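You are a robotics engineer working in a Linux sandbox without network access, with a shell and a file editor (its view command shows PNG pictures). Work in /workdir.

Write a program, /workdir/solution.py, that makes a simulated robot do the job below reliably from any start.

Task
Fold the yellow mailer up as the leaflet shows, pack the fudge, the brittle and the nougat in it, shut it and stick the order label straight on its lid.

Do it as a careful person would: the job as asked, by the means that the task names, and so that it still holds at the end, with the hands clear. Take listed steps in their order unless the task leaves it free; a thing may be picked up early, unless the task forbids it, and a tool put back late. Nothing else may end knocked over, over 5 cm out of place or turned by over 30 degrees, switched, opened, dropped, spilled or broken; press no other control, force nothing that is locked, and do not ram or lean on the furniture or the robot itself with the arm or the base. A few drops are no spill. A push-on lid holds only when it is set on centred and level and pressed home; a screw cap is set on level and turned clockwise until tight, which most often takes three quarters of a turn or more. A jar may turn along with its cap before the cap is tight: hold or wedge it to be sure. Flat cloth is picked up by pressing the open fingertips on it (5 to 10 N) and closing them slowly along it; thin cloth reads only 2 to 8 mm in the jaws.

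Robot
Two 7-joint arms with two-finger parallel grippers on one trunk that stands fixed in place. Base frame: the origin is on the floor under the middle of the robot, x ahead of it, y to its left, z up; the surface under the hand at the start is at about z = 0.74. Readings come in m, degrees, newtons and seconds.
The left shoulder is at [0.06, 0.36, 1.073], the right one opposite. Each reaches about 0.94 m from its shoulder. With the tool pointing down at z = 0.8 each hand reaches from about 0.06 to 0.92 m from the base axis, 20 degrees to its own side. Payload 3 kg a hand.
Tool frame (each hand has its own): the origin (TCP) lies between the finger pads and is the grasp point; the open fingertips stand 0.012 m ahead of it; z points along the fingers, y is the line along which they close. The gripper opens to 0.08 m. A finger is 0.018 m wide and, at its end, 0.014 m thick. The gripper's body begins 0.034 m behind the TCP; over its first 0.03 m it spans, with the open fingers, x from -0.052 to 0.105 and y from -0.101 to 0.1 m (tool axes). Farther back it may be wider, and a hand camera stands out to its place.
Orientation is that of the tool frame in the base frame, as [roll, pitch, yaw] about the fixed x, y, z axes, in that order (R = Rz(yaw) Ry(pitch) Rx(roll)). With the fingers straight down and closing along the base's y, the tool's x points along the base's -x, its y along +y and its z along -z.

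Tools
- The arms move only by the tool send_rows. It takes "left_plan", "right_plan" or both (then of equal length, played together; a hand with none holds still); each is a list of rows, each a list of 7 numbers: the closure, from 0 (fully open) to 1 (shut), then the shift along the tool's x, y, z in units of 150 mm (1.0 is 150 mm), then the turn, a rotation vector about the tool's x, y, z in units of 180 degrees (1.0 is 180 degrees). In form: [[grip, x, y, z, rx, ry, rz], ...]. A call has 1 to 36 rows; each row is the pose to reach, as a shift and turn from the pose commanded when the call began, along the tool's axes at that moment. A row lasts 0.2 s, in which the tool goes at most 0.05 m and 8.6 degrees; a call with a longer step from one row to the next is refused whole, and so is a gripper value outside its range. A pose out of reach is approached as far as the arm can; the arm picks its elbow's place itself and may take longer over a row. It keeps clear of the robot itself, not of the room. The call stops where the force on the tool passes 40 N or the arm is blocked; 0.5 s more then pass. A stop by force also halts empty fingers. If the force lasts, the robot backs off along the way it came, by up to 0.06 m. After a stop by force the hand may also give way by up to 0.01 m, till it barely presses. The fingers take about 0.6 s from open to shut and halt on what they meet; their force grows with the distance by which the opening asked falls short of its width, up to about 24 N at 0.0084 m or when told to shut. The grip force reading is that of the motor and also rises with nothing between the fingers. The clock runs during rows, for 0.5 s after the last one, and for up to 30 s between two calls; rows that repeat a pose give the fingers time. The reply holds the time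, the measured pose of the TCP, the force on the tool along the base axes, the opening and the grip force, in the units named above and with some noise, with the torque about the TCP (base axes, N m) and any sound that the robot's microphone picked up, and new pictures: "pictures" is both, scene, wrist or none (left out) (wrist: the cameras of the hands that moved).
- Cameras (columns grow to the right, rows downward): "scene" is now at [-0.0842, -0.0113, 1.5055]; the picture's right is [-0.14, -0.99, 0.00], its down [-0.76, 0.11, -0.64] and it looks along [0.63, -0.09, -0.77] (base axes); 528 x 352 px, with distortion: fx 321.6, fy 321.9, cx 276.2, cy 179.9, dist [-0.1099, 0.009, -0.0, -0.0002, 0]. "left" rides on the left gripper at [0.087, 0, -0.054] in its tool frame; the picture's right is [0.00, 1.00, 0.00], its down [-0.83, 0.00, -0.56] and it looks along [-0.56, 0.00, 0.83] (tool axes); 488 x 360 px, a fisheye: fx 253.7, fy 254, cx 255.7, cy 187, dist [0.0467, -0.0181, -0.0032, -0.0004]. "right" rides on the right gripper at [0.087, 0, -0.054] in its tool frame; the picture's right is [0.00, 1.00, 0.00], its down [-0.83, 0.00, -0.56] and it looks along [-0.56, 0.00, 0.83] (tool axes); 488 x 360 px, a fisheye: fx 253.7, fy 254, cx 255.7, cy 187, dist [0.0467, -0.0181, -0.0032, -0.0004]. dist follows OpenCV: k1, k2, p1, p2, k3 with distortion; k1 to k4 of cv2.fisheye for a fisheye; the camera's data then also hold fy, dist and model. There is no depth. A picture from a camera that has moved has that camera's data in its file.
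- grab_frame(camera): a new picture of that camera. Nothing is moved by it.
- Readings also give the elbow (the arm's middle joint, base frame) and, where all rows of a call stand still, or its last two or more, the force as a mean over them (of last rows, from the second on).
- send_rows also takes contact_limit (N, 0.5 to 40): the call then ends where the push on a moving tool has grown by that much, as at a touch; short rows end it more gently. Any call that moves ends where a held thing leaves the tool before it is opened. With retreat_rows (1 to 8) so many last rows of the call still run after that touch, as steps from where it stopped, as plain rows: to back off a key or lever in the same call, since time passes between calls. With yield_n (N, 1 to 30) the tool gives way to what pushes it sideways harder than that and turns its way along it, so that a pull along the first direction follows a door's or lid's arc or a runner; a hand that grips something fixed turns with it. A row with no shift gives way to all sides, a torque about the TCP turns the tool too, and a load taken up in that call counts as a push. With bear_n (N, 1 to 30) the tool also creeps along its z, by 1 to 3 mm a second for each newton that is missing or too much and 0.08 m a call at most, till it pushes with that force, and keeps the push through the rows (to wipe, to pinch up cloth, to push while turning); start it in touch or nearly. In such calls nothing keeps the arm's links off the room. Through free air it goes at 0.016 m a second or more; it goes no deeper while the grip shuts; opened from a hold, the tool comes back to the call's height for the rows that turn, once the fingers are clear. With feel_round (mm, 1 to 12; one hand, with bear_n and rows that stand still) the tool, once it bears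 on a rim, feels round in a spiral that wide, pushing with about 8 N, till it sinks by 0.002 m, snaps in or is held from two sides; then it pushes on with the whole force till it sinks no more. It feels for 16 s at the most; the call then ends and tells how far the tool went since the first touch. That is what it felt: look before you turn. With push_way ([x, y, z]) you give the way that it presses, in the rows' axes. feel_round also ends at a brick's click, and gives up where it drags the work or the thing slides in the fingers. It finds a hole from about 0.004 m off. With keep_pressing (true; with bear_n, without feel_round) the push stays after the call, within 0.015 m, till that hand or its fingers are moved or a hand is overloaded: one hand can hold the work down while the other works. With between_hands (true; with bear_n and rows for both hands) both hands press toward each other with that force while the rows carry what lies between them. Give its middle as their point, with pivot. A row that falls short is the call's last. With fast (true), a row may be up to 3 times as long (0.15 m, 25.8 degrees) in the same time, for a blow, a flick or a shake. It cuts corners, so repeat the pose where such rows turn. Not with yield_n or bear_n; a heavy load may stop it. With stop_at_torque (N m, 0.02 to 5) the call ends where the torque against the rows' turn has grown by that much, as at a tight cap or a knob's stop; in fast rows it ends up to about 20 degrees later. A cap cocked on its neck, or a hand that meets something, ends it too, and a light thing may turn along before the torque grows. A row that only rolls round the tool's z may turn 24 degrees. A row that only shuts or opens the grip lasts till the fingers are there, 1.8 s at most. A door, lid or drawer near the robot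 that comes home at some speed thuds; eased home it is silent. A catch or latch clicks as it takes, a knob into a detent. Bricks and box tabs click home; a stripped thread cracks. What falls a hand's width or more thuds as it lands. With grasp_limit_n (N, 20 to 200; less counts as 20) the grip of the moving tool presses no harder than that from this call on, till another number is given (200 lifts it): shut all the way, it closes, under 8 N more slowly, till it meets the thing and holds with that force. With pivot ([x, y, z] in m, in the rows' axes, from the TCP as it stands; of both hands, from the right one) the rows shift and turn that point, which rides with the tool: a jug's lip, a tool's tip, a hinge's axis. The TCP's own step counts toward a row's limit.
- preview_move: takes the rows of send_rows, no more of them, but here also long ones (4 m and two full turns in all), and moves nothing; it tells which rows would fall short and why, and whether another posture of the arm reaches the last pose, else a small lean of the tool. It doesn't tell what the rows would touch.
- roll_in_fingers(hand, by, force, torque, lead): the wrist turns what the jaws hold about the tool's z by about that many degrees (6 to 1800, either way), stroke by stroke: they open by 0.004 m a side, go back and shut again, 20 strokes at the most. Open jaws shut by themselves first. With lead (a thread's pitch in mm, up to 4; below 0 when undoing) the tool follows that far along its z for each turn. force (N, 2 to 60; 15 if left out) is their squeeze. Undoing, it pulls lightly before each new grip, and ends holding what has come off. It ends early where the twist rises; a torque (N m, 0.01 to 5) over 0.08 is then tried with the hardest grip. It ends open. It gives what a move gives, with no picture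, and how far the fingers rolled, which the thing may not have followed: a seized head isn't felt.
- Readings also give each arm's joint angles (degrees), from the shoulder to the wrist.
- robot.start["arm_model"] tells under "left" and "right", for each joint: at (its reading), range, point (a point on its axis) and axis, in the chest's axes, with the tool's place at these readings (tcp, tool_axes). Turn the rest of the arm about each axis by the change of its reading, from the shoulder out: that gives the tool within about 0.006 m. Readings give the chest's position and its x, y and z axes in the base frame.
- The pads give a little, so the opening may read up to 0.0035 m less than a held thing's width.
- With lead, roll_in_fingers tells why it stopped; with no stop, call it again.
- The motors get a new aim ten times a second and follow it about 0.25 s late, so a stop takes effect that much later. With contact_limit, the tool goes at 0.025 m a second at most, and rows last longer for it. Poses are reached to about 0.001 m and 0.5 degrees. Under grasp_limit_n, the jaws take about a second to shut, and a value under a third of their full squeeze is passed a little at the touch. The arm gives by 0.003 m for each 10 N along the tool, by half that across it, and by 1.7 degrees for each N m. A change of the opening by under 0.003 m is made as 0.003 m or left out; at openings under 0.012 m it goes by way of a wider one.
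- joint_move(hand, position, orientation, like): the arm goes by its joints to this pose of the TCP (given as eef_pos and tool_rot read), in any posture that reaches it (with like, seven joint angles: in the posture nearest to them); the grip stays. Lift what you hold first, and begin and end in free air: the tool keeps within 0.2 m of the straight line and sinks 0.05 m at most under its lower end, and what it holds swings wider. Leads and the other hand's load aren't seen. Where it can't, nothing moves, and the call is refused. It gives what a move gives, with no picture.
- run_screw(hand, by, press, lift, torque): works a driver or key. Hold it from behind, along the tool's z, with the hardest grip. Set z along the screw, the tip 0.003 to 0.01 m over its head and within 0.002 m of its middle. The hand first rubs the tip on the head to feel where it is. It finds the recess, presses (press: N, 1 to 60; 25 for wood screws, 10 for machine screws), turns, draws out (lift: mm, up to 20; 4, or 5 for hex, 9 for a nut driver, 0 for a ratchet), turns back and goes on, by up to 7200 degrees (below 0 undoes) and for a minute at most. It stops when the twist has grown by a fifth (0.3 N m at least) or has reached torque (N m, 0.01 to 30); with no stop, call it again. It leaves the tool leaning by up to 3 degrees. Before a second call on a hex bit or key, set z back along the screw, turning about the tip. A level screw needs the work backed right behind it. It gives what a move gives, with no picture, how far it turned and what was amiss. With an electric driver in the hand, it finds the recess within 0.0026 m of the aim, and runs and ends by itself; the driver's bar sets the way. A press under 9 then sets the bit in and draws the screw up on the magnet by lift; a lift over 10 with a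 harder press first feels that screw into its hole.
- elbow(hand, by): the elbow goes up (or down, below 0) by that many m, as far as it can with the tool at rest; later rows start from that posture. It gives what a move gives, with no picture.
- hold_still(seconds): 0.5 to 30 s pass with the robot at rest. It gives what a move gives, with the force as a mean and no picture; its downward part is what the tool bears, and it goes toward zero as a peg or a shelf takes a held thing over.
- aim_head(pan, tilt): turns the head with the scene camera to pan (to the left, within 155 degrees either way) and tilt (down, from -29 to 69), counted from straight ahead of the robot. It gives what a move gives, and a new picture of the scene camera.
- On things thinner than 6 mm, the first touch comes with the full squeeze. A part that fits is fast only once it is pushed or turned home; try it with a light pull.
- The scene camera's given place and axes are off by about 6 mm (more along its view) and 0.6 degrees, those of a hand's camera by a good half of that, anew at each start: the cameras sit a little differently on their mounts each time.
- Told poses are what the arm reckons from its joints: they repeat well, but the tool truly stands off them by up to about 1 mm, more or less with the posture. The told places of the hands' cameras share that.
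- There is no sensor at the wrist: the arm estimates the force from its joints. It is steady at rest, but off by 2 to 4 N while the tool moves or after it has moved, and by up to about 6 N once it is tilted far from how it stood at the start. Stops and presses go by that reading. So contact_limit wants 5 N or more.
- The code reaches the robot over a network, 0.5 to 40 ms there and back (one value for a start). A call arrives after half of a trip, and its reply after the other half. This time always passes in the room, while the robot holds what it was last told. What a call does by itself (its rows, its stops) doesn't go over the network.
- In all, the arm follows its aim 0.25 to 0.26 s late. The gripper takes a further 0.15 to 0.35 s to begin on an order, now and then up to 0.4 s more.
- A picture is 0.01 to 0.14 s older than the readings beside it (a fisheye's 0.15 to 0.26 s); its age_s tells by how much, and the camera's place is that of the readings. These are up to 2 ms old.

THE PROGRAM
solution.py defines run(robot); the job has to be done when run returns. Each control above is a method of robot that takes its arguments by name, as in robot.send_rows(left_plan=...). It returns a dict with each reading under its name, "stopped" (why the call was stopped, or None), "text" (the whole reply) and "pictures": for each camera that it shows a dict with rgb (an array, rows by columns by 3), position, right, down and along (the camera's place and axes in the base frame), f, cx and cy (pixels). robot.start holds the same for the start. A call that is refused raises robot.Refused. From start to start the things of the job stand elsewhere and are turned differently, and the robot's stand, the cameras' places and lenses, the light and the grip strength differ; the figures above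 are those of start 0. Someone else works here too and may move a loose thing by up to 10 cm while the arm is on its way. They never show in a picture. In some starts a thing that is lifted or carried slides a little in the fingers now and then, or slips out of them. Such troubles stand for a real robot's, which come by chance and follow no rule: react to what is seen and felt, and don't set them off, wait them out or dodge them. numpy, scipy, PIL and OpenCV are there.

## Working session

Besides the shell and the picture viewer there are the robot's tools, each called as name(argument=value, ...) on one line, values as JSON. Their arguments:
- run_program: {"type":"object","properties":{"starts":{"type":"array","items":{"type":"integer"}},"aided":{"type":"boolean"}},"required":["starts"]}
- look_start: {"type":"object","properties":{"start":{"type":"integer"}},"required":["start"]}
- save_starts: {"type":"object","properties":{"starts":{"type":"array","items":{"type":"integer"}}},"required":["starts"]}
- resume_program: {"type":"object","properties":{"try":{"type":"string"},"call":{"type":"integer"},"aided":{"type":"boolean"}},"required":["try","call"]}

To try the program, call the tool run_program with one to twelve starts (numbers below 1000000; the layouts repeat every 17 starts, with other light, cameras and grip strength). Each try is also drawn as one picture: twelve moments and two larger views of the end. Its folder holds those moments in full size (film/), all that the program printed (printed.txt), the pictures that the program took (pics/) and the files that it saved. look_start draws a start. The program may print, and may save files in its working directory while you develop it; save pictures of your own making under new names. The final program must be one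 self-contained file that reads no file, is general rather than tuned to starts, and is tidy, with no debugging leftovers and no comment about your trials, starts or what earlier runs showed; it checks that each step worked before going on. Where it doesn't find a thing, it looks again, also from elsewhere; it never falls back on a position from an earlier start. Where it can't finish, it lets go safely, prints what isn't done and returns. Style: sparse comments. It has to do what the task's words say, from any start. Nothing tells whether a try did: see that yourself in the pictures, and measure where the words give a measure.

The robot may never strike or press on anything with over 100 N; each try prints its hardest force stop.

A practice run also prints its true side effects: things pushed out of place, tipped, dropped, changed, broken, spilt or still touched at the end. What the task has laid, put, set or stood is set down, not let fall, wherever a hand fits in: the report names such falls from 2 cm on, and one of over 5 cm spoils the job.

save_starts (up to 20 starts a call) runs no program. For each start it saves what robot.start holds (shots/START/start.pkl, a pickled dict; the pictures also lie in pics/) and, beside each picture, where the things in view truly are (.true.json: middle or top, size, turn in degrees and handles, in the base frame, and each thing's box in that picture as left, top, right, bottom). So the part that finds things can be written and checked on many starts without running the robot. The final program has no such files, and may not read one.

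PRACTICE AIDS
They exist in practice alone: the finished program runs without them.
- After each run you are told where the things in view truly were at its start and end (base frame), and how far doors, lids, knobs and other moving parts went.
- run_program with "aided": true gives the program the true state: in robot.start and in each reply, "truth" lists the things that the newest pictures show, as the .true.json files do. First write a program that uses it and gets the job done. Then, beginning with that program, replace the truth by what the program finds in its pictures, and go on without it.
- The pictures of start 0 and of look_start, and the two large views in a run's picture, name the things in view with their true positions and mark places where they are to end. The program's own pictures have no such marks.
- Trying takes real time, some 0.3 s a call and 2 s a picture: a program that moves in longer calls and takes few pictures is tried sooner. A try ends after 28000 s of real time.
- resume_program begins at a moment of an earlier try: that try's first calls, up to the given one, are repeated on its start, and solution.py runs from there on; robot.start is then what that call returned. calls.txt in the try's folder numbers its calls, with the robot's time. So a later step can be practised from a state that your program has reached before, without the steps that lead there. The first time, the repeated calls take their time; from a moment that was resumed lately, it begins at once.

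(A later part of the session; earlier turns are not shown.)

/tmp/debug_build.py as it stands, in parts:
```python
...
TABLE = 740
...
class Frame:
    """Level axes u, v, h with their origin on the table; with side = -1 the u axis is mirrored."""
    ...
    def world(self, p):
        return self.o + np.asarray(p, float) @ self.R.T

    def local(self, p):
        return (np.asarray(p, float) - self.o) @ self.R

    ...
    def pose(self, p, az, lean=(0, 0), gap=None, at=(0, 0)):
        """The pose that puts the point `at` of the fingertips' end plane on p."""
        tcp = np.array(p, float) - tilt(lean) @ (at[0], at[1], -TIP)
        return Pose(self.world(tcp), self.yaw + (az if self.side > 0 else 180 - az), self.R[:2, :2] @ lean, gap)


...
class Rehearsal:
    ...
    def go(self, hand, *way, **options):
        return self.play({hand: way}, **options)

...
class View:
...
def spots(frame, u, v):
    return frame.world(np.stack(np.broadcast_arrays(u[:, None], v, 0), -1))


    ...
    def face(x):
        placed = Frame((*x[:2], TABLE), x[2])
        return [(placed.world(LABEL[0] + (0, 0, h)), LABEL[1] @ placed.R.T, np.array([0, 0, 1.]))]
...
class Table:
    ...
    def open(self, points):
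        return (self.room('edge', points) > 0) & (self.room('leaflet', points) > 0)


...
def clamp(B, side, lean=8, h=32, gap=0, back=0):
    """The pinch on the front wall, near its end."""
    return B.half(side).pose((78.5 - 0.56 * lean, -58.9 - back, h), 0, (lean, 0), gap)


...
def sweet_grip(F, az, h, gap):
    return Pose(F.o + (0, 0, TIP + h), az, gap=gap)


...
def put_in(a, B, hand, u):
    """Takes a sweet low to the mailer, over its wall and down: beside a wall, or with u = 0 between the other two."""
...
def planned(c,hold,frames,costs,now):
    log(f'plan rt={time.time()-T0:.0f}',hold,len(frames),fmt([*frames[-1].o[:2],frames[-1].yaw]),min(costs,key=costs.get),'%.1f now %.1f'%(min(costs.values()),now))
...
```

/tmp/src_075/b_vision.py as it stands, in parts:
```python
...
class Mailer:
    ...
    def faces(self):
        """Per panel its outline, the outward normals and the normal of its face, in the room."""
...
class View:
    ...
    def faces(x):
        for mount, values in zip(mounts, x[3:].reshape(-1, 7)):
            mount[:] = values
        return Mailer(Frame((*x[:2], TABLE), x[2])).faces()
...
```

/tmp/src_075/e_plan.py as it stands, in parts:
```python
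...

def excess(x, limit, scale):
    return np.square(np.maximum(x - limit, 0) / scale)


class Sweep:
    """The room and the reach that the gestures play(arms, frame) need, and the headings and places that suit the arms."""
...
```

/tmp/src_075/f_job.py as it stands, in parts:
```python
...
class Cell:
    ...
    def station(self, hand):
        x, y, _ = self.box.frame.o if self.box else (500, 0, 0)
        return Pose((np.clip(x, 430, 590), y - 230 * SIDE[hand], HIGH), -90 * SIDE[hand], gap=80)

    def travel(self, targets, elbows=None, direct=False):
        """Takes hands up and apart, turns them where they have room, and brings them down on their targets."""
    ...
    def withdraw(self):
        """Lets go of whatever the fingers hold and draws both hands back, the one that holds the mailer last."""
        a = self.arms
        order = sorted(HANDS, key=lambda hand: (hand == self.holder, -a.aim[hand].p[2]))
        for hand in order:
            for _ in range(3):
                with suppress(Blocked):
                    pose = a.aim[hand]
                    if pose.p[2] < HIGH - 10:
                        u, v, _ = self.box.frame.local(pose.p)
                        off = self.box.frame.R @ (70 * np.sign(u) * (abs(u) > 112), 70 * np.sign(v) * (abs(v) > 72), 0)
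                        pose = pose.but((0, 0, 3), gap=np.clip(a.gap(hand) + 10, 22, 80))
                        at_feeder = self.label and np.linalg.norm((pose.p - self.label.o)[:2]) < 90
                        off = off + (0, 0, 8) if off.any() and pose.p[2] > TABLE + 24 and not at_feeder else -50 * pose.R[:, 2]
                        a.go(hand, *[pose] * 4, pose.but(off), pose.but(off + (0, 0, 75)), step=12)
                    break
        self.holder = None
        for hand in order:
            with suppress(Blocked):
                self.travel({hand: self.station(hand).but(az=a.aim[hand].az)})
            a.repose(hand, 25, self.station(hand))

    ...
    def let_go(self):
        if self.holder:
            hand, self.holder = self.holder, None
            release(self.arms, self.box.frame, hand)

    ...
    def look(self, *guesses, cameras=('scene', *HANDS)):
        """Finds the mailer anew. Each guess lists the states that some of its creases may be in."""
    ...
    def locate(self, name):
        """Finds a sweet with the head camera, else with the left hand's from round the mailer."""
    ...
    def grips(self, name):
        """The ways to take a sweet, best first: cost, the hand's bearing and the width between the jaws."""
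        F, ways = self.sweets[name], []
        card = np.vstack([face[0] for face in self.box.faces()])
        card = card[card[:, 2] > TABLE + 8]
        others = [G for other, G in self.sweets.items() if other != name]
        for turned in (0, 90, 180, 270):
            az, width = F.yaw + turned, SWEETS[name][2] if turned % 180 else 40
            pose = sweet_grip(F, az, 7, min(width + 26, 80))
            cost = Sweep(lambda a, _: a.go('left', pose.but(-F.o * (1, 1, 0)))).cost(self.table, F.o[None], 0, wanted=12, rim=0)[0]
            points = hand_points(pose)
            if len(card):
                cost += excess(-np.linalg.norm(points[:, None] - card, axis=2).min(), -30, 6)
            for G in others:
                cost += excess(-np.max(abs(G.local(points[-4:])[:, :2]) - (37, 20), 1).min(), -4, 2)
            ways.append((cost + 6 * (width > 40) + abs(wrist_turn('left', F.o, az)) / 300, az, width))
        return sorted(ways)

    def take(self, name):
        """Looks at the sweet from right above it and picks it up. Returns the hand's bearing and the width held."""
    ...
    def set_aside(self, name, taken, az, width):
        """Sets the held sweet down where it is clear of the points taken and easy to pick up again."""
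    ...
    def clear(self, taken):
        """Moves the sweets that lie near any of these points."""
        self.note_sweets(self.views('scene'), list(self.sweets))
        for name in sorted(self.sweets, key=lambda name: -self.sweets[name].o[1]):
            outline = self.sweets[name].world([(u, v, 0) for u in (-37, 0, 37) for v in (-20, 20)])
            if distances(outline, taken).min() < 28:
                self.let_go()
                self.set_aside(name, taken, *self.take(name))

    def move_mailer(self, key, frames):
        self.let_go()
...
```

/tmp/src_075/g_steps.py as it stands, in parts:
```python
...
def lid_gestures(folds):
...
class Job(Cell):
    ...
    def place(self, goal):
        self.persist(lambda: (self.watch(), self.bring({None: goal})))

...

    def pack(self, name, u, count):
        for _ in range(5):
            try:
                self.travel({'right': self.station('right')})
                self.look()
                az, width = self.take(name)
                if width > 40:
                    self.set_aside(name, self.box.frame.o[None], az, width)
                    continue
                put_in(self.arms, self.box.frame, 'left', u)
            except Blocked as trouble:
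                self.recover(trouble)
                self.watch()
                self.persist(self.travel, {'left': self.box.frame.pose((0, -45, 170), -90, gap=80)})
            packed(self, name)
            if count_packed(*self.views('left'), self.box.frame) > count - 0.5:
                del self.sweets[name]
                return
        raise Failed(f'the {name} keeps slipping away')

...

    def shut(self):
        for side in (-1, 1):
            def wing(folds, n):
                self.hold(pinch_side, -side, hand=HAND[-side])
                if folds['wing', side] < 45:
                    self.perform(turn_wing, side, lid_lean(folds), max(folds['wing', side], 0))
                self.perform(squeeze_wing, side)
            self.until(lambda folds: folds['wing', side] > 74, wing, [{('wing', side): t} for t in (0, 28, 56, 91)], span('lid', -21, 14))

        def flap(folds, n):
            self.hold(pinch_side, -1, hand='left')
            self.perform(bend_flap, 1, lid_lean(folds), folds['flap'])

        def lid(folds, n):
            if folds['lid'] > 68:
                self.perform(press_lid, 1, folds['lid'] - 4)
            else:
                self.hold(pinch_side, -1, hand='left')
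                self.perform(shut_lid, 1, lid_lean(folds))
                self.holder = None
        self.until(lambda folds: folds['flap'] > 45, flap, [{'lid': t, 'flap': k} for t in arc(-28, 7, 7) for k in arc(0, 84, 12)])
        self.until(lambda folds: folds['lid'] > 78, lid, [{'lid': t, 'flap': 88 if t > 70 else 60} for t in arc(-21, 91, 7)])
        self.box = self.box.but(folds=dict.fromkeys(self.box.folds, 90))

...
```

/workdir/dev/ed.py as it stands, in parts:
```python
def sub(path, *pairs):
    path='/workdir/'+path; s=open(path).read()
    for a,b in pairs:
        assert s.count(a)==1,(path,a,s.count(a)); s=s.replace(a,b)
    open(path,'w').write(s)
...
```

```bash
cd /workdir; cat src/b_vthings.py; cat mk mkfinal fk; cat dev/fake.py; ls runs | tail -30
```

```text
SWEETS = {'fudge': (350, 21, 74), 'brittle': (25, 11, 70), 'nougat': (130, 45, 66)}
LABEL = rim(rectangle(-28, 28, -40, 40), 3)
FEEDER = 75


def spots(frame, u, v):
    return frame.world(np.stack(np.broadcast_arrays(u[:, None], v, 0), -1))


def best_match(layers, masks, allowed, near, u, v, size, angles):
    """Turns and shifts a template over the layers; masks(u, v) gives its regions and their weights for each layer."""
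    line = np.arange(-(size // (u[1] - u[0])), size // (u[1] - u[0]) + 1) * (u[1] - u[0])
    grid = np.stack(np.meshgrid(line, line, indexing='ij'), -1)
    best = 0, None
    for yaw in angles:
        kernels = [sum(w * m / m.sum() for w, m in regions) for regions in masks(*(grid @ spin(yaw)[:2, :2]).transpose(2, 0, 1))]
        score = allowed * sum(cv2.filter2D(np.float32(layer), -1, kernel) for layer, kernel in zip(layers, kernels))
        i, j = np.unravel_index(score.argmax(), score.shape)
        if score[i, j] > best[0]:
            best = score[i, j], near.sub(u[i], v[j], yaw)
    return best


def find_sweet(view, name, where, near=ROOM, reach=None):
    """A frame on the middle of the sweet with u along it, or None. `where` tells at which points it may lie."""
    u, v = (np.arange(-reach, reach, 1.5),) * 2 if reach else (np.arange(150, 1000, 3.), np.arange(-750, 850, 3.))
    colours = {k: (abs(wrap(view.hue - hue)) < width) * np.clip(5 * view.saturation - 1, 0, 1)
               for k, (hue, width, _) in SWEETS.items()}
    thing = (1 - view.blue) * (1 - view.yellow)
    layers = [view.plan(np.float32(image), near, u, v, 10) for image in (thing, 2 * colours[name] - sum(colours.values()))]
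    length = SWEETS[name][2] / 2

    def masks(u, v):
        body, wide = (abs(u) < length + 2) & (abs(v) < 22), (abs(u) < length + 12) & (abs(v) < 32)
        return [(1, body), (-0.9, wide & ~body)], [(1, body & ((abs(u) > length - 8) | (abs(v) > 12))), (-0.7, wide & ~body)]
    coloured = ndimage.uniform_filter(layers[1], int(76 / (u[1] - u[0]))) > 0.03
    score, found = best_match(layers, masks, coloured & where(spots(near, u, v)), near, u, v, 60, range(0, 180, 3 if reach else 10))
    return found if score > 0.75 else None


def count_packed(view, B):
    """About how many sweets cover the mailer's yellow floor."""
    covered = np.float32((view.saturation < 0.6) | (abs(wrap(view.hue - 45)) > 17))
    return (4 * view.plan(covered, B, np.arange(-82, 83, 2.), np.arange(-42, 47, 2.), 20).sum() - 600) / 2420


def paper_images(view):
    paper = np.float32((view.saturation < 0.33) & (view.value > 0.62)) * (1 - view.blue)
    return view.rgb.min(2), paper, 1 - paper


def fit_label(view, frame, h):
    """The label's frame, with v away from its barcode, and the share of its edges that agree."""
    def face(x):
        placed = Frame((*x[:2], TABLE), x[2])
        return [(placed.world(LABEL[0] + (0, 0, h)), LABEL[1] @ placed.R.T, np.array([0, 0, 1.]))]
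    x, _, share = fit([view], face, [*frame.o[:2], frame.yaw], [20, 20, 15], 0, paper_images, (20, 12, 6, 4, 3))
    return Frame((*x[:2], TABLE), x[2]), share


def find_label(view, where):
    """The label's frame on its feeder, or None."""
    x, y = np.arange(150, 1000, 4.), np.arange(-850, 750, 4.)
    dark = np.float32(view.value < 0.55)
    layers = [view.plan(image, ROOM, x, y, FEEDER) for image in (paper_images(view)[1] * (1 - dark), dark, view.blue)]

    def masks(u, v):
        paper, case = (abs(u) < 28) & (abs(v) < 40), (abs(u) < 60) & (abs(v - 43) < 59)
        around = (abs(u) < 80) & (abs(v - 33) < 90) & ~paper & ~case
        return [(1, paper)], [(1, case & ~paper), (-0.2, around)], [(0.4, around)]
    score, found = best_match(layers, masks, where(spots(ROOM, x, y)), ROOM, x, y, 132, range(0, 360, 5))
    return found if score > 1.5 else None


def largest(mask, least=0):
    blobs, _ = ndimage.label(mask)
    sizes = np.bincount(blobs.ravel(), minlength=2)[1:]
    return np.isin(blobs, 1 + np.flatnonzero(sizes >= max(least * sizes.max(), 1) if least else sizes == max(sizes.max(), 1)))


def hull(mask):
    filled = np.zeros(mask.shape, np.uint8)
    return cv2.fillConvexPoly(filled, cv2.convexHull(cv2.findNonZero(np.uint8(mask))), 1) > 0 if mask.any() else mask


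class Table:
    """Maps of how far each place is from the table's edge, the leaflet and the feeder."""
    x, y = np.arange(0, 1200, 5.), np.arange(-900, 900, 5.)

    def __init__(self, view, blank):
        dark = view.value < 0.55
        blue, other = (view.plan(np.float32(image), ROOM, self.x, self.y, 0) > 0.5
                       for image in (view.blue, (1 - view.blue) * (1 - view.mask(blank.faces())) * ~dark))
        top = hull(largest(ndimage.binary_opening(blue, iterations=2), 0.15))
        leaflet = ndimage.binary_opening(ndimage.binary_fill_holes(other & top), np.ones((13, 13)))
        leaflet = ndimage.binary_dilation(largest(leaflet), iterations=5, mask=other & top)
        self.maps = {'edge': self.distance(~top) - 12, 'leaflet': self.distance(hull(leaflet))}

    @staticmethod
    def distance(taken):
        if not taken.any():
            return np.full(taken.shape, 999, np.float32)
        return np.float32(5 * (ndimage.distance_transform_edt(~taken) - ndimage.distance_transform_edt(taken)))

    def add_feeder(self, label):
        u, v, _ = label.local(spots(ROOM, self.x, self.y)).transpose(2, 0, 1)
        self.maps['feeder'] = self.distance((abs(u) < 62) & (abs(v - 43) < 61) | (abs(u) < 30) & (abs(v) < 42))

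    def room(self, kind, points):
        i, j = (np.clip(np.int32((points[..., n] - axis[0]) / 5 + 0.5), 0, len(axis) - 1) for n, axis in enumerate((self.x, self.y)))
        return self.maps[kind][i, j]

    def open(self, points):
        return (self.room('edge', points) > 0) & (self.room('leaflet', points) > 0)
#!/bin/bash
cd /workdir; cat src/a_motion.py src/b_vision.py src/b_vthings.py src/[c-z]_*.py dev/dbg.py "$@" > solution.py; python dev/check.py solution.py
#!/bin/bash
cd /workdir; python dev/final.py && python dev/check.py solution.py x
#!/bin/bash
cd /workdir; R=${R:-061}; f(){ for s in "$@"; do echo "== $s: $(python dev/fake.py /workdir/runs/${R}_start$s/cell0.pkl 2>&1 | sed -E 's/rt=[0-9]+ //; s/ now [0-9.]+//; s/plan //; s/None //g; s/\(.(left|right)., -?1\) //' | awk '/^  !/{printf "\n%s",$0;next}{printf "%s ",$0}')"; done; }
a=("$@"); n=$(( ($#+1)/2 )); f ${a[@]:0:n} > /tmp/f1 & f ${a[@]:n} > /tmp/f2; wait; cat /tmp/f1 /tmp/f2
"""Runs solution.py against a kinematic stand-in, with the looks answered from what each gesture should do."""
import sys,os,glob,pickle,time; sys.path.insert(0,'/workdir/dev'); import ik as K
os.makedirs('/tmp/fake',exist_ok=True); os.chdir('/tmp/fake')
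exec(open('/workdir/solution.py').read())
S0=pickle.load(open('/workdir/shots/0/start.pkl','rb')); TAG=['']; WORST={}
import arm as M
class Fake:
    class Refused(Exception): pass
    def __init__(s):
        s.q={h:np.array([K.AM[h]['at']],float) for h in HANDS}; s.c={h:[x[0] for x in M.bfk(h,s.q[h])[:2]] for h in HANDS}; s.t=0; s.g={h:80 for h in HANDS}; s.start=s.reply(); s.jm=0
    def reply(s):
        r=dict(stopped=None,text='',time_s=round(s.t,1))
        for h in HANDS: r.update({h+'_eef_pos':s.c[h][0]/1000,h+'_tool_rot':Rotation.from_matrix(s.c[h][1]).as_euler('xyz',degrees=True),h+'_finger_gap':s.g[h]/1000,h+'_contact_force':[0,0,0],h+'_joint angles':s.q[h][0],h+'_grip_force':9})
        return r
    def joint_move(s,hand,position,orientation,like):
        p=1000*np.array(position); R=Rotation.from_euler('xyz',orientation,degrees=True).as_matrix(); q=np.array([like]); q[:,[0,2]]+=.13*(s.q[hand]-q)[:,[0,2]]
        s.q[hand],e=M.bik(hand,q,p[None],R[None],12); s.c[hand]=[p,R]; s.t+=2.8; s.jm+=1; return s.reply()
    def hold_still(s,seconds): s.t+=seconds; return s.reply()
    def send_rows(s,left_plan=None,right_plan=None,fast=False,**k):
        P={h:p for h,p in (('left',left_plan),('right',right_plan)) if p}; n=len(list(P.values())[0]); assert 1<=n<=36 and all(len(p)==n for p in P.values()); base=dict(s.c); m=3 if fast else 1
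        for i in range(n):
            w=WORST.setdefault(TAG[0],[0,0,999,999,None])
            for h in P:
                r=np.array(P[h][i]); p=base[h][0]+base[h][1]@r[1:4]*150; R=base[h][1]@turn(r[4:]*180); p0,R0=s.c[h]; d=Rotation.from_matrix(R0.T@R).as_rotvec(degrees=True)
                assert np.linalg.norm(p-p0)<50*m and np.linalg.norm(d)<8.6*m,TAG
                N=int(max(1,np.ceil(np.linalg.norm(p-p0)/20),np.ceil(np.linalg.norm(d)/5)))
                for t in np.arange(1,N+1)/N:
                    old=s.q[h]; s.q[h],e=M.bik(h,old,(p0+t*(p-p0))[None],(R0@turn(t*d))[None],2); w[1]=max(w[1],abs(old-s.q[h]).max())
                s.c[h]=[p,R]; s.g[h]=80*(1-r[0])
                if e[0]>w[0]: w[0]=e[0]; w[4]=h[0]+fmt(s.q[h][0])+fmt(p) if e[0]>4 else w[4]
            l,hh=M.clearance(s.q,s.g); M.TR.clear(); w[2]=min(w[2],l[0]); w[3]=min(w[3],hh[0])
        s.t+=.2*n+.5; return s.reply()
def rep(a,tag):
    if tag.startswith('=='): TAG[0]=tag[3:].split('(')[0]+' %d'%len(WORST)
def log(*a):
    if str(a[0]).startswith(('plan','Trace','BLOCK')): print(*a)
def survey(c):
    restore(c,{'folds':{},'mounts':{},**pickle.load(open(sys.argv[1],'rb'))}); c.travel(ASIDE,direct=True)
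def perform(c,g,*k,**o):
    TAG[0]='to %s %d'%(g.__name__,len(WORST)); real(c,g,*k,**o); n=g.__name__; c.arms.clicks+=2*n.endswith('_side'); f=c.box.folds; s=k[0] if k else 0
    c.box=c.box.but(folds={'crack_front':{'front':90},'crack_back':{'back':28,'lid':8},'fold_back':{'back':88},'back_ear':{('back ear',s):72,**({'back':80} if s==1 else {})},'front_ear':{('front ear',s):83},'lean_lid':{'lid':-2},
        'first_side':{**strip(s,90,90,90),'back':90},'second_side':strip(s,90,90,90),'squeeze_wing':{('wing',s):91},'bend_flap':{'flap':61,'lid':-14},'shut_lid':{'lid':91,'flap':88}}.get(n,{}))
real=Cell.perform; Cell.perform=perform; Cell.survey=survey; Cell.look=lambda c,*a,**k:None; Cell.views=lambda c,*k:[None]*len(k); Arms.holds=lambda *a:None
Cell.note_sweets=lambda *a:None; Cell.locate=lambda *a:None; keep=lambda *a,**k:None; find_label=lambda *a:None; fit_label=lambda v,f,h:(f,1); count_packed=lambda *a:9
real_take=Cell.take
def take(c,name):
    global find_sweet; find_sweet=lambda *a:c.sweets[name]; TAG[0]='take %s %d'%(name,len(WORST)); print(name[0],end=' '); return real_take(c,name)
Cell.take=take
R=Fake(); run(R); print('\ntime',round(R.t),'joint moves',R.jm)
for k,(e,m,d,hh,q) in WORST.items():
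    if e>9 or m>22 or d<22 or hh<0: print(f'  ! {k}: err {e:.0f} step {m:.0f} links {d:.0f} hands {hh:.0f}',q or '')
073_start24
073_start27
073_start28
073_start29
073_start31
073_start77
074_start18
074_start25
074_start30
074_start32
074_start33
074_start38
074_start39
074_start41
074_start44
074_start45
074_start46
074_start48
075_start100
075_start101
075_start102
075_start103
075_start104
075_start105
075_start106
075_start107
075_start108
075_start109
075_start110
075_start111
```

```bash
cd /workdir; sed -n 1,60p src/c_fold.py; grep -n "def clamp" -A22 src/c_fold.py; cat dev/dbg.py | head -120; for s in 100 111; do cat runs/075_start$s/printed.txt | cut -c1-200; done
```

```text
def shove(a, B, goal, skew):
    """Slides the flat mailer to the goal under both hands' fingertips, which slip by about a third of their way."""
    start, end = (F.world((0, 48, 0)) for F in (B, goal))

    def at(t, h):
        middle, turned = start + (1.5 * t - 0.25) * (end - start), skew + 1.5 * (t - 0.5) * wrap(goal.yaw - B.yaw)
        return {hand: Frame(middle, turned - 90 * SIDE[hand]).pose((112, 0, CARD + h), 0, (10, 0), 0, at=(8.75, 0)) for hand in HANDS}
    for stations, step in (([(0, 70), (0, 5)], 45), ([(0, -5)], 1.6), ([(t, -5) for t in np.linspace(0, 1, 6)], 10), ([(1, 70)], 45)):
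        a.play({hand: [at(*station)[hand] for station in stations] for hand in HANDS}, step=step, patience=2); rep(a, 'shove')


def corner(H, v, h, yaw=20):
    """An upright hand, camera outward and turned by yaw, whose leading fingertip corner is at (0, v, h)."""
    return H.pose((0, v, h), yaw - 90, (0, 0), 0, at=(0, 8.75 * cos(yaw) + 13.3 * abs(sin(yaw))))


def behind(H, length, t, lean=15, bite=12, push=1):
    """The hand whose fingertips reach `bite` past the edge of a panel that stands at the angle t on the crease H."""
    v, h = -(length - push) * cos(t) - 1.4 * sin(t), length * sin(t) + 1.4 - 1.4 * cos(t)
    pitch = min(np.interp(t, (85, 130), (lean, 24)), 15 + 0.45 * max(h - bite * (sin(t) if t > 90 else 1), 0))
    along = max(t, 90 - pitch)
    bite = min(bite, (h - 1.5 - 17.5 * sin(pitch)) / sin(along))
    return H.pose((0, v + bite * cos(along), h - bite * sin(along)), -90, (0, -pitch), 40, at=(0, 8.75))


def crack(a, hand, H, length, holder, top, by, preload):
    """Lifts a flat panel by friction on its edge, far enough for the crease to take a set."""
    other, H2 = OTHER[hand], H.sub(0, 2)
    a.play({hand: [corner(H, -length - 7, h) for h in (80, 7)], other: [holder(H2).but((0, 0, h)) for h in (80, 7)]})
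    a.go(hand, corner(H, -length - 7, -0.4), corner(H, -length + 2, -0.4), step=2.2, patience=2)
    a.go(other, holder(H2).but((0, 0, -7)), step=1.6, patience=3); rep(a, 'hold')

    def on(t, r):
        return corner(H2, -r * cos(t), r * sin(t) - 0.4)
    a.go(hand, on(0, length - preload), step=2, patience=1); rep(a, 'pre')
    with suppress(Blocked):
        a.go(hand, *[on(t, length - np.interp(t, (0, 20), (preload, 3))) for t in arc(0, top, by)[1:]]); rep(a, 'top')
    a.wait(1)
    a.go(hand, on(top * 0.9, length - 2), on(top * 0.8, length + 2), *[on(t, length + 14) for t in arc(top * 0.7, top * 0.4)], step=15)


def front_holder(H):
    return H.pose((0, 96, CARD), 90, (0, 18), 70, at=(0, 8.75))


def back_holder(H):
    return H.pose((0, 76, CARD), 90, (0, -4), 70, at=(0, -8.75))


def crack_front(a, B, hand):
    crack(a, hand, B.sub(-25, -58.9), 58.4, front_holder, 45, 2.5, 3)


def crack_back(a, B, hand):
    crack(a, hand, B.sub(0, 58.9, 180), 226.6, back_holder, 36, 1.3, 2)


def reach_under(a, hand, holder, way, depth=7):
118:def clamp(B, side, lean=8, h=32, gap=0, back=0):
119-    """The pinch on the front wall, near its end."""
120-    return B.half(side).pose((78.5 - 0.56 * lean, -58.9 - back, h), 0, (lean, 0), gap)
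121-
122-
123-def pinch_front(a, B, hand, side, lean=12, press=3):
124-    a.go(hand, clamp(B, side, lean, 80, 40, 55), clamp(B, side, lean, 70, 40, 4), clamp(B, side, lean, 32, 40, 4))
125-    a.go(hand, clamp(B, side, lean, gap=14), *[clamp(B, side, lean)] * 3)
126-    a.holds(hand, 1.2, 5)
127-    if press:
128-        a.go(hand, clamp(B, side, lean, 32 - press), step=2)
129-
130-
131-def release(a, B, hand):
132-    eased = a.aim[hand].but((0, 0, 3))
133-    above = eased.but((*eased.lean * 0.7, 40), gap=36)
134-    a.go(hand, eased, *[eased.but(gap=36)] * 3, above, above.but(B.R @ (0, -45, 20)))
135-
136-
137-BACK_EAR = np.array([(-55, 44, 30, 15, 32, -3, 78), (-25, 46, 30, 15, 32, -3, 78), (0, 48, 32, 13, 30, 0, 78),
138-                     (30, 48, 30, -5, 28, 0, 72), (60, 46, 35, -45, 25, -13, 56), (100, 36, 38, -75, 24, -15, 40),
139-                     (135, 36, 38, -84, 24, -12, 28)]).T
140-

import pickle, time, traceback
CAP=1250; LOG=[]; KNOWN={}; DATA=[]; T0=time.time(); TRUST=True
def log(*a):
    LOG.append(' '.join(str(x) for x in a)); open('log.txt','w').write('\n'.join(LOG)+'\n')
def short(n): return ''.join(w[0] for w in n[14:].split())
KEY={'front':'fw','back':'bw','lid':'l','flap':'tf'}
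for s_,n_ in ((1,'r'),(-1,'l')): KEY.update({(k_,s_):n_+v_ for k_,v_ in (('front ear','fe'),('back ear','be'),('wing','lw'),('outer','ow'),('top','wt'),('inner','iw'))})
def note(r):
    for t in r.get('truth') or []: KNOWN[t['name']]=t
def angs(r): return {short(t['name']):t['now'] for t in r.get('truth') or [] if 'now' in t}
def frame_of(t): return Frame((t['centre'][0]*1000,t['centre'][1]*1000,740),t['yaw'])
def fmt(v): return '['+','.join('%.0f'%x if abs(x)>=9.5 else '%.1f'%x for x in v)+']'
def rep(a,tag):
    if not isinstance(a,Arms): return
    tag=re.sub(r'\{.*\}','',tag); tag=re.sub(r'np.float64\((-?\d+)\.\d*\)',r'\1',re.sub(r'<[^>]*object[^>]*>','',tag)); r=a.reply; note(r); t=KNOWN.get('yellow mailer'); s=''; F=frame_of(t) if t else ROOM
    for h in HANDS:
        p=F.local(a.measured(h).p)
        if p[2]<240: s+=f" {h[0].upper()}{fmt(p)} F{fmt(np.array(r[h+'_contact_force'])@F.R)} g{a.gap(h):.1f}/{r[h+'_grip_force']:.0f}"
    if tag[:2] in('==','ST'): s+=''.join(' '+h[0]+str([round(q) for q in r[h+'_joint angles']]).replace(' ','') for h in HANDS if h+'_joint angles' in r)
    extra=[l[:200] for l in r['text'].split('\n') if 'as far as' in l or 'heard' in l]
    log(tag,r['time_s'],' '.join(f'{k}={v:.0f}' for k,v in angs(r).items() if abs(v)>2.4 and abs(v-90)>2.4),f"<{F.o[0]:.0f},{F.o[1]:.0f} y{F.yaw:.0f} t{t['tilt']}>" if t else '',s,*extra)
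class Spy:
    def __init__(s,robot): s.r=robot; s.start=robot.start; s.Refused=robot.Refused; s.fresh={}; s.n=0; note(robot.start)
    def __getattr__(s,name):
        def call(**k):
            r=getattr(s.r,name)(**k); note(r); s.n+=1
            if r.get('time_s',0)>CAP and not hasattr(Spy,'capped'): Spy.capped=1; raise Failed('cap')
            if name!='grab_frame': s.fresh={}
            s.fresh.update(angs(r)); return r
        return call
def keep(c,kind,views,**more):
    DATA.append(dict(kind=kind,views=[(v.picture,v.mount.copy()) for v in views],known=dict(KNOWN),fresh=dict(c.robot.fresh),t=c.arms.reply['time_s'],**more))
    pickle.dump(DATA[-1],open('look%03d.pkl'%len(DATA),'wb'))
def miss(f,name,span=360):
    return fmt([*frame_of(KNOWN[name]).local(f.o)[:2],wrap(f.yaw-KNOWN[name]['yaw'],span)]) if f and name in KNOWN else (f and fmt([*f.o[:2],f.yaw]))
def seen(c,views,guesses,box,share):
    keep(c,'look',views,guesses=guesses,prior=(c.box.frame.o,c.box.frame.yaw,c.box.folds)); A=c.robot.fresh
    names={n for g in guesses for n in g[0]}|{n for n in KEY if abs(A.get(KEY[n],box.folds[n])-box.folds[n])>5}
    log(f'look#{len(DATA)} call {c.robot.n} t={c.arms.reply["time_s"]} rt={time.time()-T0:.0f} share={share:.2f}',miss(box.frame,'yellow mailer'),*[f"{KEY[n]}={box.folds[n]:.0f}/{A.get(KEY[n],np.nan):.0f}" for n in KEY if n in names])
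    if TRUST or not A: return box,share
    F=frame_of(KNOWN['yellow mailer'])
    return box.but(F if apart(F,box.frame)>6 else None,{n:A[KEY[n]] for n in KEY if abs(A.get(KEY[n],box.folds[n])-box.folds[n])>5}),1
def surveyed(c,views,share):
    keep(c,'survey',views); log('survey',c.arms.reply['time_s'],round(share,2),miss(c.box.frame,'yellow mailer'),miss(c.label,'order label'))
def preview(a,hand,*way):
    path=a.interpolate({hand:way},60,20)[hand]
    t=a.robot.preview_move(**{hand+'_plan':a.rows(hand,path[:36])})['text']; return f'{len(path)} '+t[:260].replace('\n',' ')

def sighted(c,name,view,found):
    keep(c,'sweet',[view],name=name); log(f'sweet#{len(DATA)}',name,miss(found,name,180))
def planned(c,hold,frames,costs,now):
    log(f'plan rt={time.time()-T0:.0f}',hold,len(frames),fmt([*frames[-1].o[:2],frames[-1].yaw]),min(costs,key=costs.get),'%.1f now %.1f'%(min(costs.values()),now))
def packed(c,name):
    w=c.views('left'); keep(c,'packed',w,name=name); log('count %.2f'%count_packed(w[0],c.box.frame))
    t=KNOWN.get(name)
    if t: B=frame_of(KNOWN['yellow mailer']); log('packed',name,fmt(B.local(1000*np.array(t['centre']))),round(wrap(t['yaw']-B.yaw,180)),t.get('tilt'))
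def labelled(c,view,found,share):
    keep(c,'label',[view]); log(f'label#{len(DATA)} share={share:.2f}',miss(found,'order label'),fmt([*c.box.frame.local(found.o)[:2],wrap(found.yaw-c.box.frame.yaw)]))
def state(c):
    fr=lambda f:(f.o,f.yaw)
    return dict(maps=c.table.maps,box=fr(c.box.frame),folds=c.box.folds,label=fr(c.label),sweets={k:fr(f) for k,f in c.sweets.items()},mounts=c.mounts)
def restore(c,d):
    c.table=Table.__new__(Table); c.table.maps=d['maps']; c.box=Mailer(Frame(*d['box']),d['folds']); c.label=Frame(*d['label'])
    c.sweets={k:Frame(*f) for k,f in d['sweets'].items()}; c.mounts=d['mounts']
FIRST,LAST,SAVED=0,6,None
def staged(c,steps):
    def wrapped(i,name,f):
        def g():
            f(); pickle.dump(state(c),open(f'cell{i}.pkl','wb')); log(f'#### {name} done, call {c.robot.n}, t={c.arms.reply["time_s"]}, rt={time.time()-T0:.0f}')
        return name,g
    if SAVED: restore(c,SAVED)
    return [wrapped(i,*s) for i,s in enumerate(steps) if FIRST<=i<=LAST]
Trying again at 640 s: missed the grip
Trying again at 685 s: missed the grip
Trying again at 718 s: stopped in row 2 (left hand): the force on the tool passed its limit at 40 N
Trying again at 750 s: stopped in row 2 (left hand): the force on the tool passed its limit at 40 N
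Trying again at 782 s: stopped in row 2 (left hand): the force on the tool changed by as much as was asked
Not done (the brittle keeps slipping away): pack the sweets, shut the mailer, stick the label on
Trying again at 418 s: missed the grip
Trying again at 661 s: missed the grip
Trying again at 696 s: stopped in row 4 (left hand): the force on the tool changed by as much as was asked
Trying again at 731 s: stopped in row 4 (left hand): the force on the tool changed by as much as was asked
Trying again at 766 s: stopped in row 4 (left hand): the force on the tool changed by as much as was asked
Trying again at 799 s: stopped in row 4 (left hand): the force on the tool changed by as much as was asked
Not done (the nougat keeps slipping away): pack the sweets, shut the mailer, stick the label on
```

```bash
cd /workdir; grep -n "class Mailer" -A75 src/b_vision.py; ls runs/075_start100 runs/074_start18; cat dev/ed.py
```

```text
46:class Mailer:
47-    """Where the mailer's floor lies and how far each crease is folded."""
48-
49-    def __init__(self, frame, folds=None):
50-        self.frame, self.folds = frame, {**dict.fromkeys(list(PANELS)[1:], 0.), **(folds or {})}
51-
52-    def but(self, frame=None, folds=None):
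53-        return Mailer(frame or self.frame, {**self.folds, **(folds or {})})
54-
55-    def faces(self):
56-        """Per panel its outline, the outward normals and the normal of its face, in the room."""
57-        placed, faces = {None: (self.frame.R, self.frame.world((0, 0, CARD / 2)))}, []
58-        for name, (parent, point, axis, _) in PANELS.items():
59-            R, origin = placed[parent]
60-            fold, point = turn(self.folds.get(name, 0) * np.array([*axis, 0])), np.array([*point, 0])
61-            R, origin = placed[name] = R @ fold, origin + R @ (point - fold @ point)
62-            faces.append((RIMS[name][0] @ R.T + origin, RIMS[name][1] @ R.T, R[:, 2]))
63-        return faces
64-
65-
66-def sample(image, pixels, outside=0):
67-    x, y = (np.float32(pixels[..., i]).reshape(len(pixels), -1) for i in (0, 1))
68-    values = cv2.remap(image, x, y, cv2.INTER_LINEAR, borderValue=outside)
69-    return values.reshape(pixels.shape[:-1] + image.shape[2:])
70-
71-
72-def coolness(rgb):
73-    return (rgb[..., 2] - rgb[..., 0]) / (rgb.sum(2) + 30)
74-
75-
76-class View:
77-    """A picture, balanced on the table's blue. `mount` is its camera's shift, turn and edge bias against what is told."""
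78-
79-    def __init__(self, picture, mount):
80-        self.picture, self.mount = picture, mount
81-        self.place = 1000 * np.array(picture['position'])
82-        self.axes = np.array([picture[k] for k in ('right', 'down', 'along')]).T
83-        rgb = np.float32(picture['rgb'])
84-        cool = coolness(cv2.blur(rgb, (5, 5)))
85-        table = cool >= 0.7 * np.percentile(np.r_[cool[cool > 0.03], 0.1], 70)
86-        self.rgb = rgb * np.float32((100, 126, 160) / np.median(rgb[table], 0)) if table.mean() > 0.03 else rgb
87-        soft = cv2.GaussianBlur(self.rgb, (0, 0), 0.6)
88-        self.hue, self.saturation, self.value = cv2.cvtColor(soft / 160, cv2.COLOR_RGB2HSV).transpose(2, 0, 1)
89-        self.blue = np.float32((coolness(soft) > 0.075) & (abs(self.hue - 215) < 30))
90-        self.yellow = np.float32((abs(self.hue - 48) < 12) & (self.saturation > 0.5) & (self.value > 0.15))
91-        self.yellowness = self.rgb[..., :2].min(2) - self.rgb[..., 2]
92-
93-    def project(self, points):
94-        d = ((points - self.place) @ self.axes - self.mount[:3]) @ turn(self.mount[3:6])
95-        c, k = self.picture, self.picture['dist']
96-        radius = np.hypot(d[..., 0], d[..., 1]) + 1e-9
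97-        t = np.minimum(np.arctan2(radius, d[..., 2]), 1.3 if c['model'] == 'fisheye' else 1.0)
98-        if c['model'] == 'fisheye':
99-            xy = d[..., :2] * (t * np.polyval([*k[3::-1], 1], t * t) / radius)[..., None]
100-        else:
101-            xy = d[..., :2] * (np.tan(t) / radius)[..., None]
102-            r2 = (xy * xy).sum(-1, keepdims=True)
103-            skew = np.array([k[3], k[2]])
104-            xy = xy * (np.polyval([k[4], k[1], k[0], 1], r2) + 2 * xy @ skew[:, None]) + r2 * skew
105-        return xy * (c['f'], c['fy']) + (c['cx'], c['cy'])
106-
107-    def plan(self, image, frame, u, v, h):
108-        """The image as a map of the level plane at height h, with rows along u and columns along v."""
109-        return sample(image, self.project(frame.world(np.stack(np.broadcast_arrays(u[:, None], v, h), -1))))
110-
111-    def lit(self, faces, thickness):
112-        return np.vstack([p + np.sign((self.place - p[0]) @ face) * face * thickness / 2 for p, _, face in faces])
113-
114-    def mask(self, faces):
115-        mask = np.zeros(self.blue.shape, np.uint8)
116-        ends = np.cumsum([len(face[0]) for face in faces])
117-        for outline in np.split(np.int32(self.project(self.lit(faces, CARD)) * 8), ends[:-1]):
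118-            cv2.fillPoly(mask, [outline], 1, shift=3)
119-        return mask
120-
121-    def match(self, faces):
runs/074_start18:
calls.txt
cell0.pkl
cell1.pkl
cell2.pkl
cell3.pkl
cell4.pkl
cell5.pkl
cell6.pkl
film
film.png
log.txt
look001.pkl
look002.pkl
look003.pkl
look004.pkl
look005.pkl
look006.pkl
look007.pkl
look008.pkl
look009.pkl
look010.pkl
look011.pkl
look012.pkl
look013.pkl
look014.pkl
look015.pkl
look016.pkl
look017.pkl
look018.pkl
look019.pkl
look020.pkl
look021.pkl
look022.pkl
look023.pkl
look024.pkl
look025.pkl
look026.pkl
look027.pkl
look028.pkl
look029.pkl
look030.pkl
look031.pkl
look032.pkl
look033.pkl
look034.pkl
look035.pkl
look036.pkl
look037.pkl
look038.pkl
look039.pkl
look040.pkl
look041.pkl
look042.pkl
look043.pkl
look044.pkl
look045.pkl
look046.pkl
look047.pkl
look048.pkl
look049.pkl
look050.pkl
look051.pkl
look052.pkl
look053.pkl
look054.pkl
look055.pkl
look056.pkl
pics
printed.txt
solution.py

runs/075_start100:
calls.txt
film
film.png
pics
printed.txt
solution.py
def sub(path, *pairs):
    path='/workdir/'+path; s=open(path).read()
    for a,b in pairs:
        assert s.count(a)==1,(path,a,s.count(a)); s=s.replace(a,b)
    open(path,'w').write(s)
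def cut(path,start,new,end=None):
    path='/workdir/'+path; s=open(path).read(); i=s.index(start); j=s.index(end,i+1) if end else len(s); open(path,'w').write(s[:i]+new+s[j:])
```

```bash
cd /workdir; cat > /tmp/edit.py <<'EOF'
exec(open('/workdir/dev/ed.py').read())
sub('src/b_vision.py', ("""        return faces


def sample(""", """        return faces

    def above(self, h):
        points = np.vstack([face[0] for face in self.faces()])
        return points[points[:, 2] > TABLE + h]


def sample("""))
sub('src/e_plan.py', ("""def excess(x, limit, scale):""", '''def intrusion(pose, points):
    """How far, seen from above, the points lie inside the outline of an upright hand's body and camera."""
    x, y, _ = ((points - pose.p) @ pose.R).T
    return np.maximum(np.minimum(31 - abs(x), 101 - abs(y)), np.minimum(79 - abs(x - 26), 30 - abs(y))).max(initial=-999)


def excess(x, limit, scale):'''))
sub('src/f_job.py', ("""        card = np.vstack([face[0] for face in self.box.faces()])
        card = card[card[:, 2] > TABLE + 8]
""", """        card, walls = self.box.above(8), self.box.above(40)
"""), ("""                cost += excess(-np.linalg.norm(points[:, None] - card, axis=2).min(), -30, 6)
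""", """                cost += excess(-np.linalg.norm(points[:, None] - card, axis=2).min(), -30, 6) + excess(intrusion(pose, walls), -8, 1.5)
"""), ("""        a = self.arms
        self.locate(name)
        for _ in range(5):
""", """        a = self.arms
        for _ in range(5):
"""), ("""                self.let_go()
                self.set_aside(name, taken, *self.take(name))
""", """                self.let_go()
                self.locate(name)
                self.set_aside(name, taken, *self.take(name))
"""))
sub('src/g_steps.py', ("""    def pack(self, name, u, count):
        for _ in range(5):
            try:
                self.travel({'right': self.station('right')})
                self.look()
                az, width = self.take(name)
""", '''    def make_room(self, name, u):
        """Finds a sweet and, if it lies too close to a wall for the hand, drags the mailer away from it."""
        def crowding(shift):
            return min(intrusion(sweet_grip(F, F.yaw + turned, 7, 80), walls + shift) for turned in (0, 180))
        self.locate(name)
        B, F, walls = self.box.frame, self.sweets[name], self.box.above(40)
        if crowding(0) < -12:
            return
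        places = spots(Frame(B.o, 0), np.arange(-60, 76, 15), np.arange(-165, 166, 15)).reshape(-1, 3)
        sweep = Sweep(lambda a, B: (a.go('left', clamp(B, -1)), put_in(a, B, 'left', u)), self.box.folds)
        cost = sweep.cost(self.table, places, B.yaw) + np.linalg.norm(places - B.o, axis=1) / 60
        cost += excess(np.array([crowding(place - B.o) for place in places]), -30, 5)
        for G in self.sweets.values():
            outline = G.world([(u, v, 0) for u in (-37, 37) for v in (-20, 20)])
            cost += excess((abs(B.local(outline[:, None] - places + B.o)[..., :2]) - (96, 60)).max(2).min(0) * -1, -20, 5)
        planned(self, 'room', [Frame(places[cost.argmin()], B.yaw)], {'room': cost.min()}, crowding(0))
        self.move_mailer(('left', -1), [B, Frame(places[cost.argmin()], B.yaw)])
        self.locate(name)

    def pack(self, name, u, count):
        for _ in range(7):
            try:
                self.travel({'right': self.station('right')})
                self.look()
                self.make_room(name, u)
                az, width = self.take(name)
'''), ("""    def shut(self):
        for side in (-1, 1):
""", """    def shut(self):
        self.place(lid_gestures(self.box.folds))
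        for side in (-1, 1):
"""))
EOF
python /tmp/edit.py; ./mk; cat dev/final.py; grep -n "RIMS\b" src/b_vision.py | head -3; sed -n 1,45p src/b_vision.py
```

```text
import re,glob
s=''.join(open(f).read() for f in ['src/a_motion.py','src/b_vision.py','src/b_vthings.py']+sorted(glob.glob('src/[c-z]_*.py')))
s=re.sub(r'; (rep|log)\(.*\)$','',s,flags=re.M)
s=re.sub(r'^ +(rep|log|surveyed|sighted|planned|packed|labelled)\(.*\)\n','',s,flags=re.M)
s=re.sub(r'^ +(box, share = seen|steps = staged)\(.*\)\n','',s,flags=re.M)
s=s.replace('Job(Spy(robot))','Job(robot)')
s=re.sub(r'\n{4,}','\n\n\n',s).rstrip('\n')+'\n'
for w in ('rep(','log(','Spy','traceback','fmt(','seen(','staged','KNOWN','truth'): assert w not in s,w
open('solution.py','w').write(s)
42:RIMS = {name: rim(panel[3]) for name, panel in PANELS.items()}
62:            faces.append((RIMS[name][0] @ R.T + origin, RIMS[name][1] @ R.T, R[:, 2]))


def rectangle(u0, u1, v0, v1):
    return [(u0, v0), (u1, v0), (u1, v1), (u0, v1)]


def dieline():
    """Each panel of the flat mailer: the panel it hangs on, a point and the axis of its crease, its outline."""
    ear = np.array([(95, 61), (145, 61), (149, 65), (149, 99), (124, 114), (95, 115.5)])
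    wing = np.array([(87, 120), (100, 123), (112, 132), (125, 150), (135, 168), (135, 207), (87, 224)])
    corner = np.array([(81, 232.7), (81, 266), (79, 274), (73, 282), (62, 285.5)])
    notch = [(10 * cos(t), 10 * sin(t) - 117.3) for t in range(180, -1, -45)]
    panels = {'floor': (None, (0, 0), (1, 0), rectangle(-98.3, 98.3, -58.9, 58.9)),
              'front': ('floor', (0, -58.9), (-1, 0), [(-95, -58.9), (-95, -117.3), *notch, (95, -117.3), (95, -58.9)]),
              'back': ('floor', (0, 58.9), (1, 0), rectangle(-95, 95, 58.9, 118.4)),
              'lid': ('back', (0, 118.4), (1, 0), rectangle(-87, 87, 118.4, 232.7)),
              'flap': ('lid', (0, 232.7), (1, 0), [*corner, *corner[::-1] * (-1, 1)])}
    for side in (1, -1):
        for name, parent, u, shape in (
                ('front ear', 'front', 94.9, ear * (1, -1)), ('back ear', 'back', 94.9, ear), ('wing', 'lid', 87, wing),
                ('outer', 'floor', 98.3, rectangle(98.3, 157.4, -60, 60)),
                ('top', ('outer', side), 157.4, rectangle(157.4, 164.1, -56, 56)),
                ('inner', ('top', side), 164.1, [(164.1, -56), (222, -53), (222, 53), (164.1, 56)])):
            panels[name, side] = parent, (side * u, 0), (0, -side), np.array(shape) * (side, 1)
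    return panels


def rim(shape, step=6):
    """Points along an outline, and the outward normal at each."""
    a = np.c_[shape, np.zeros(len(shape))]
    b = np.roll(a, -1, 0)
    sense = np.sign(np.cross(a, b)[:, 2].sum())
    points, normals = [], []
    for p, q in zip(a, b):
        n = int(np.ceil(np.linalg.norm(q - p) / step))
        points += list(p + np.arange(n)[:, None] / n * (q - p))
        normals += [sense * np.cross(q - p, (0, 0, 1)) / np.linalg.norm(q - p)] * n
    return np.array(points), np.array(normals)


PANELS = dieline()
RIMS = {name: rim(panel[3]) for name, panel in PANELS.items()}
CARD = 2.8
```

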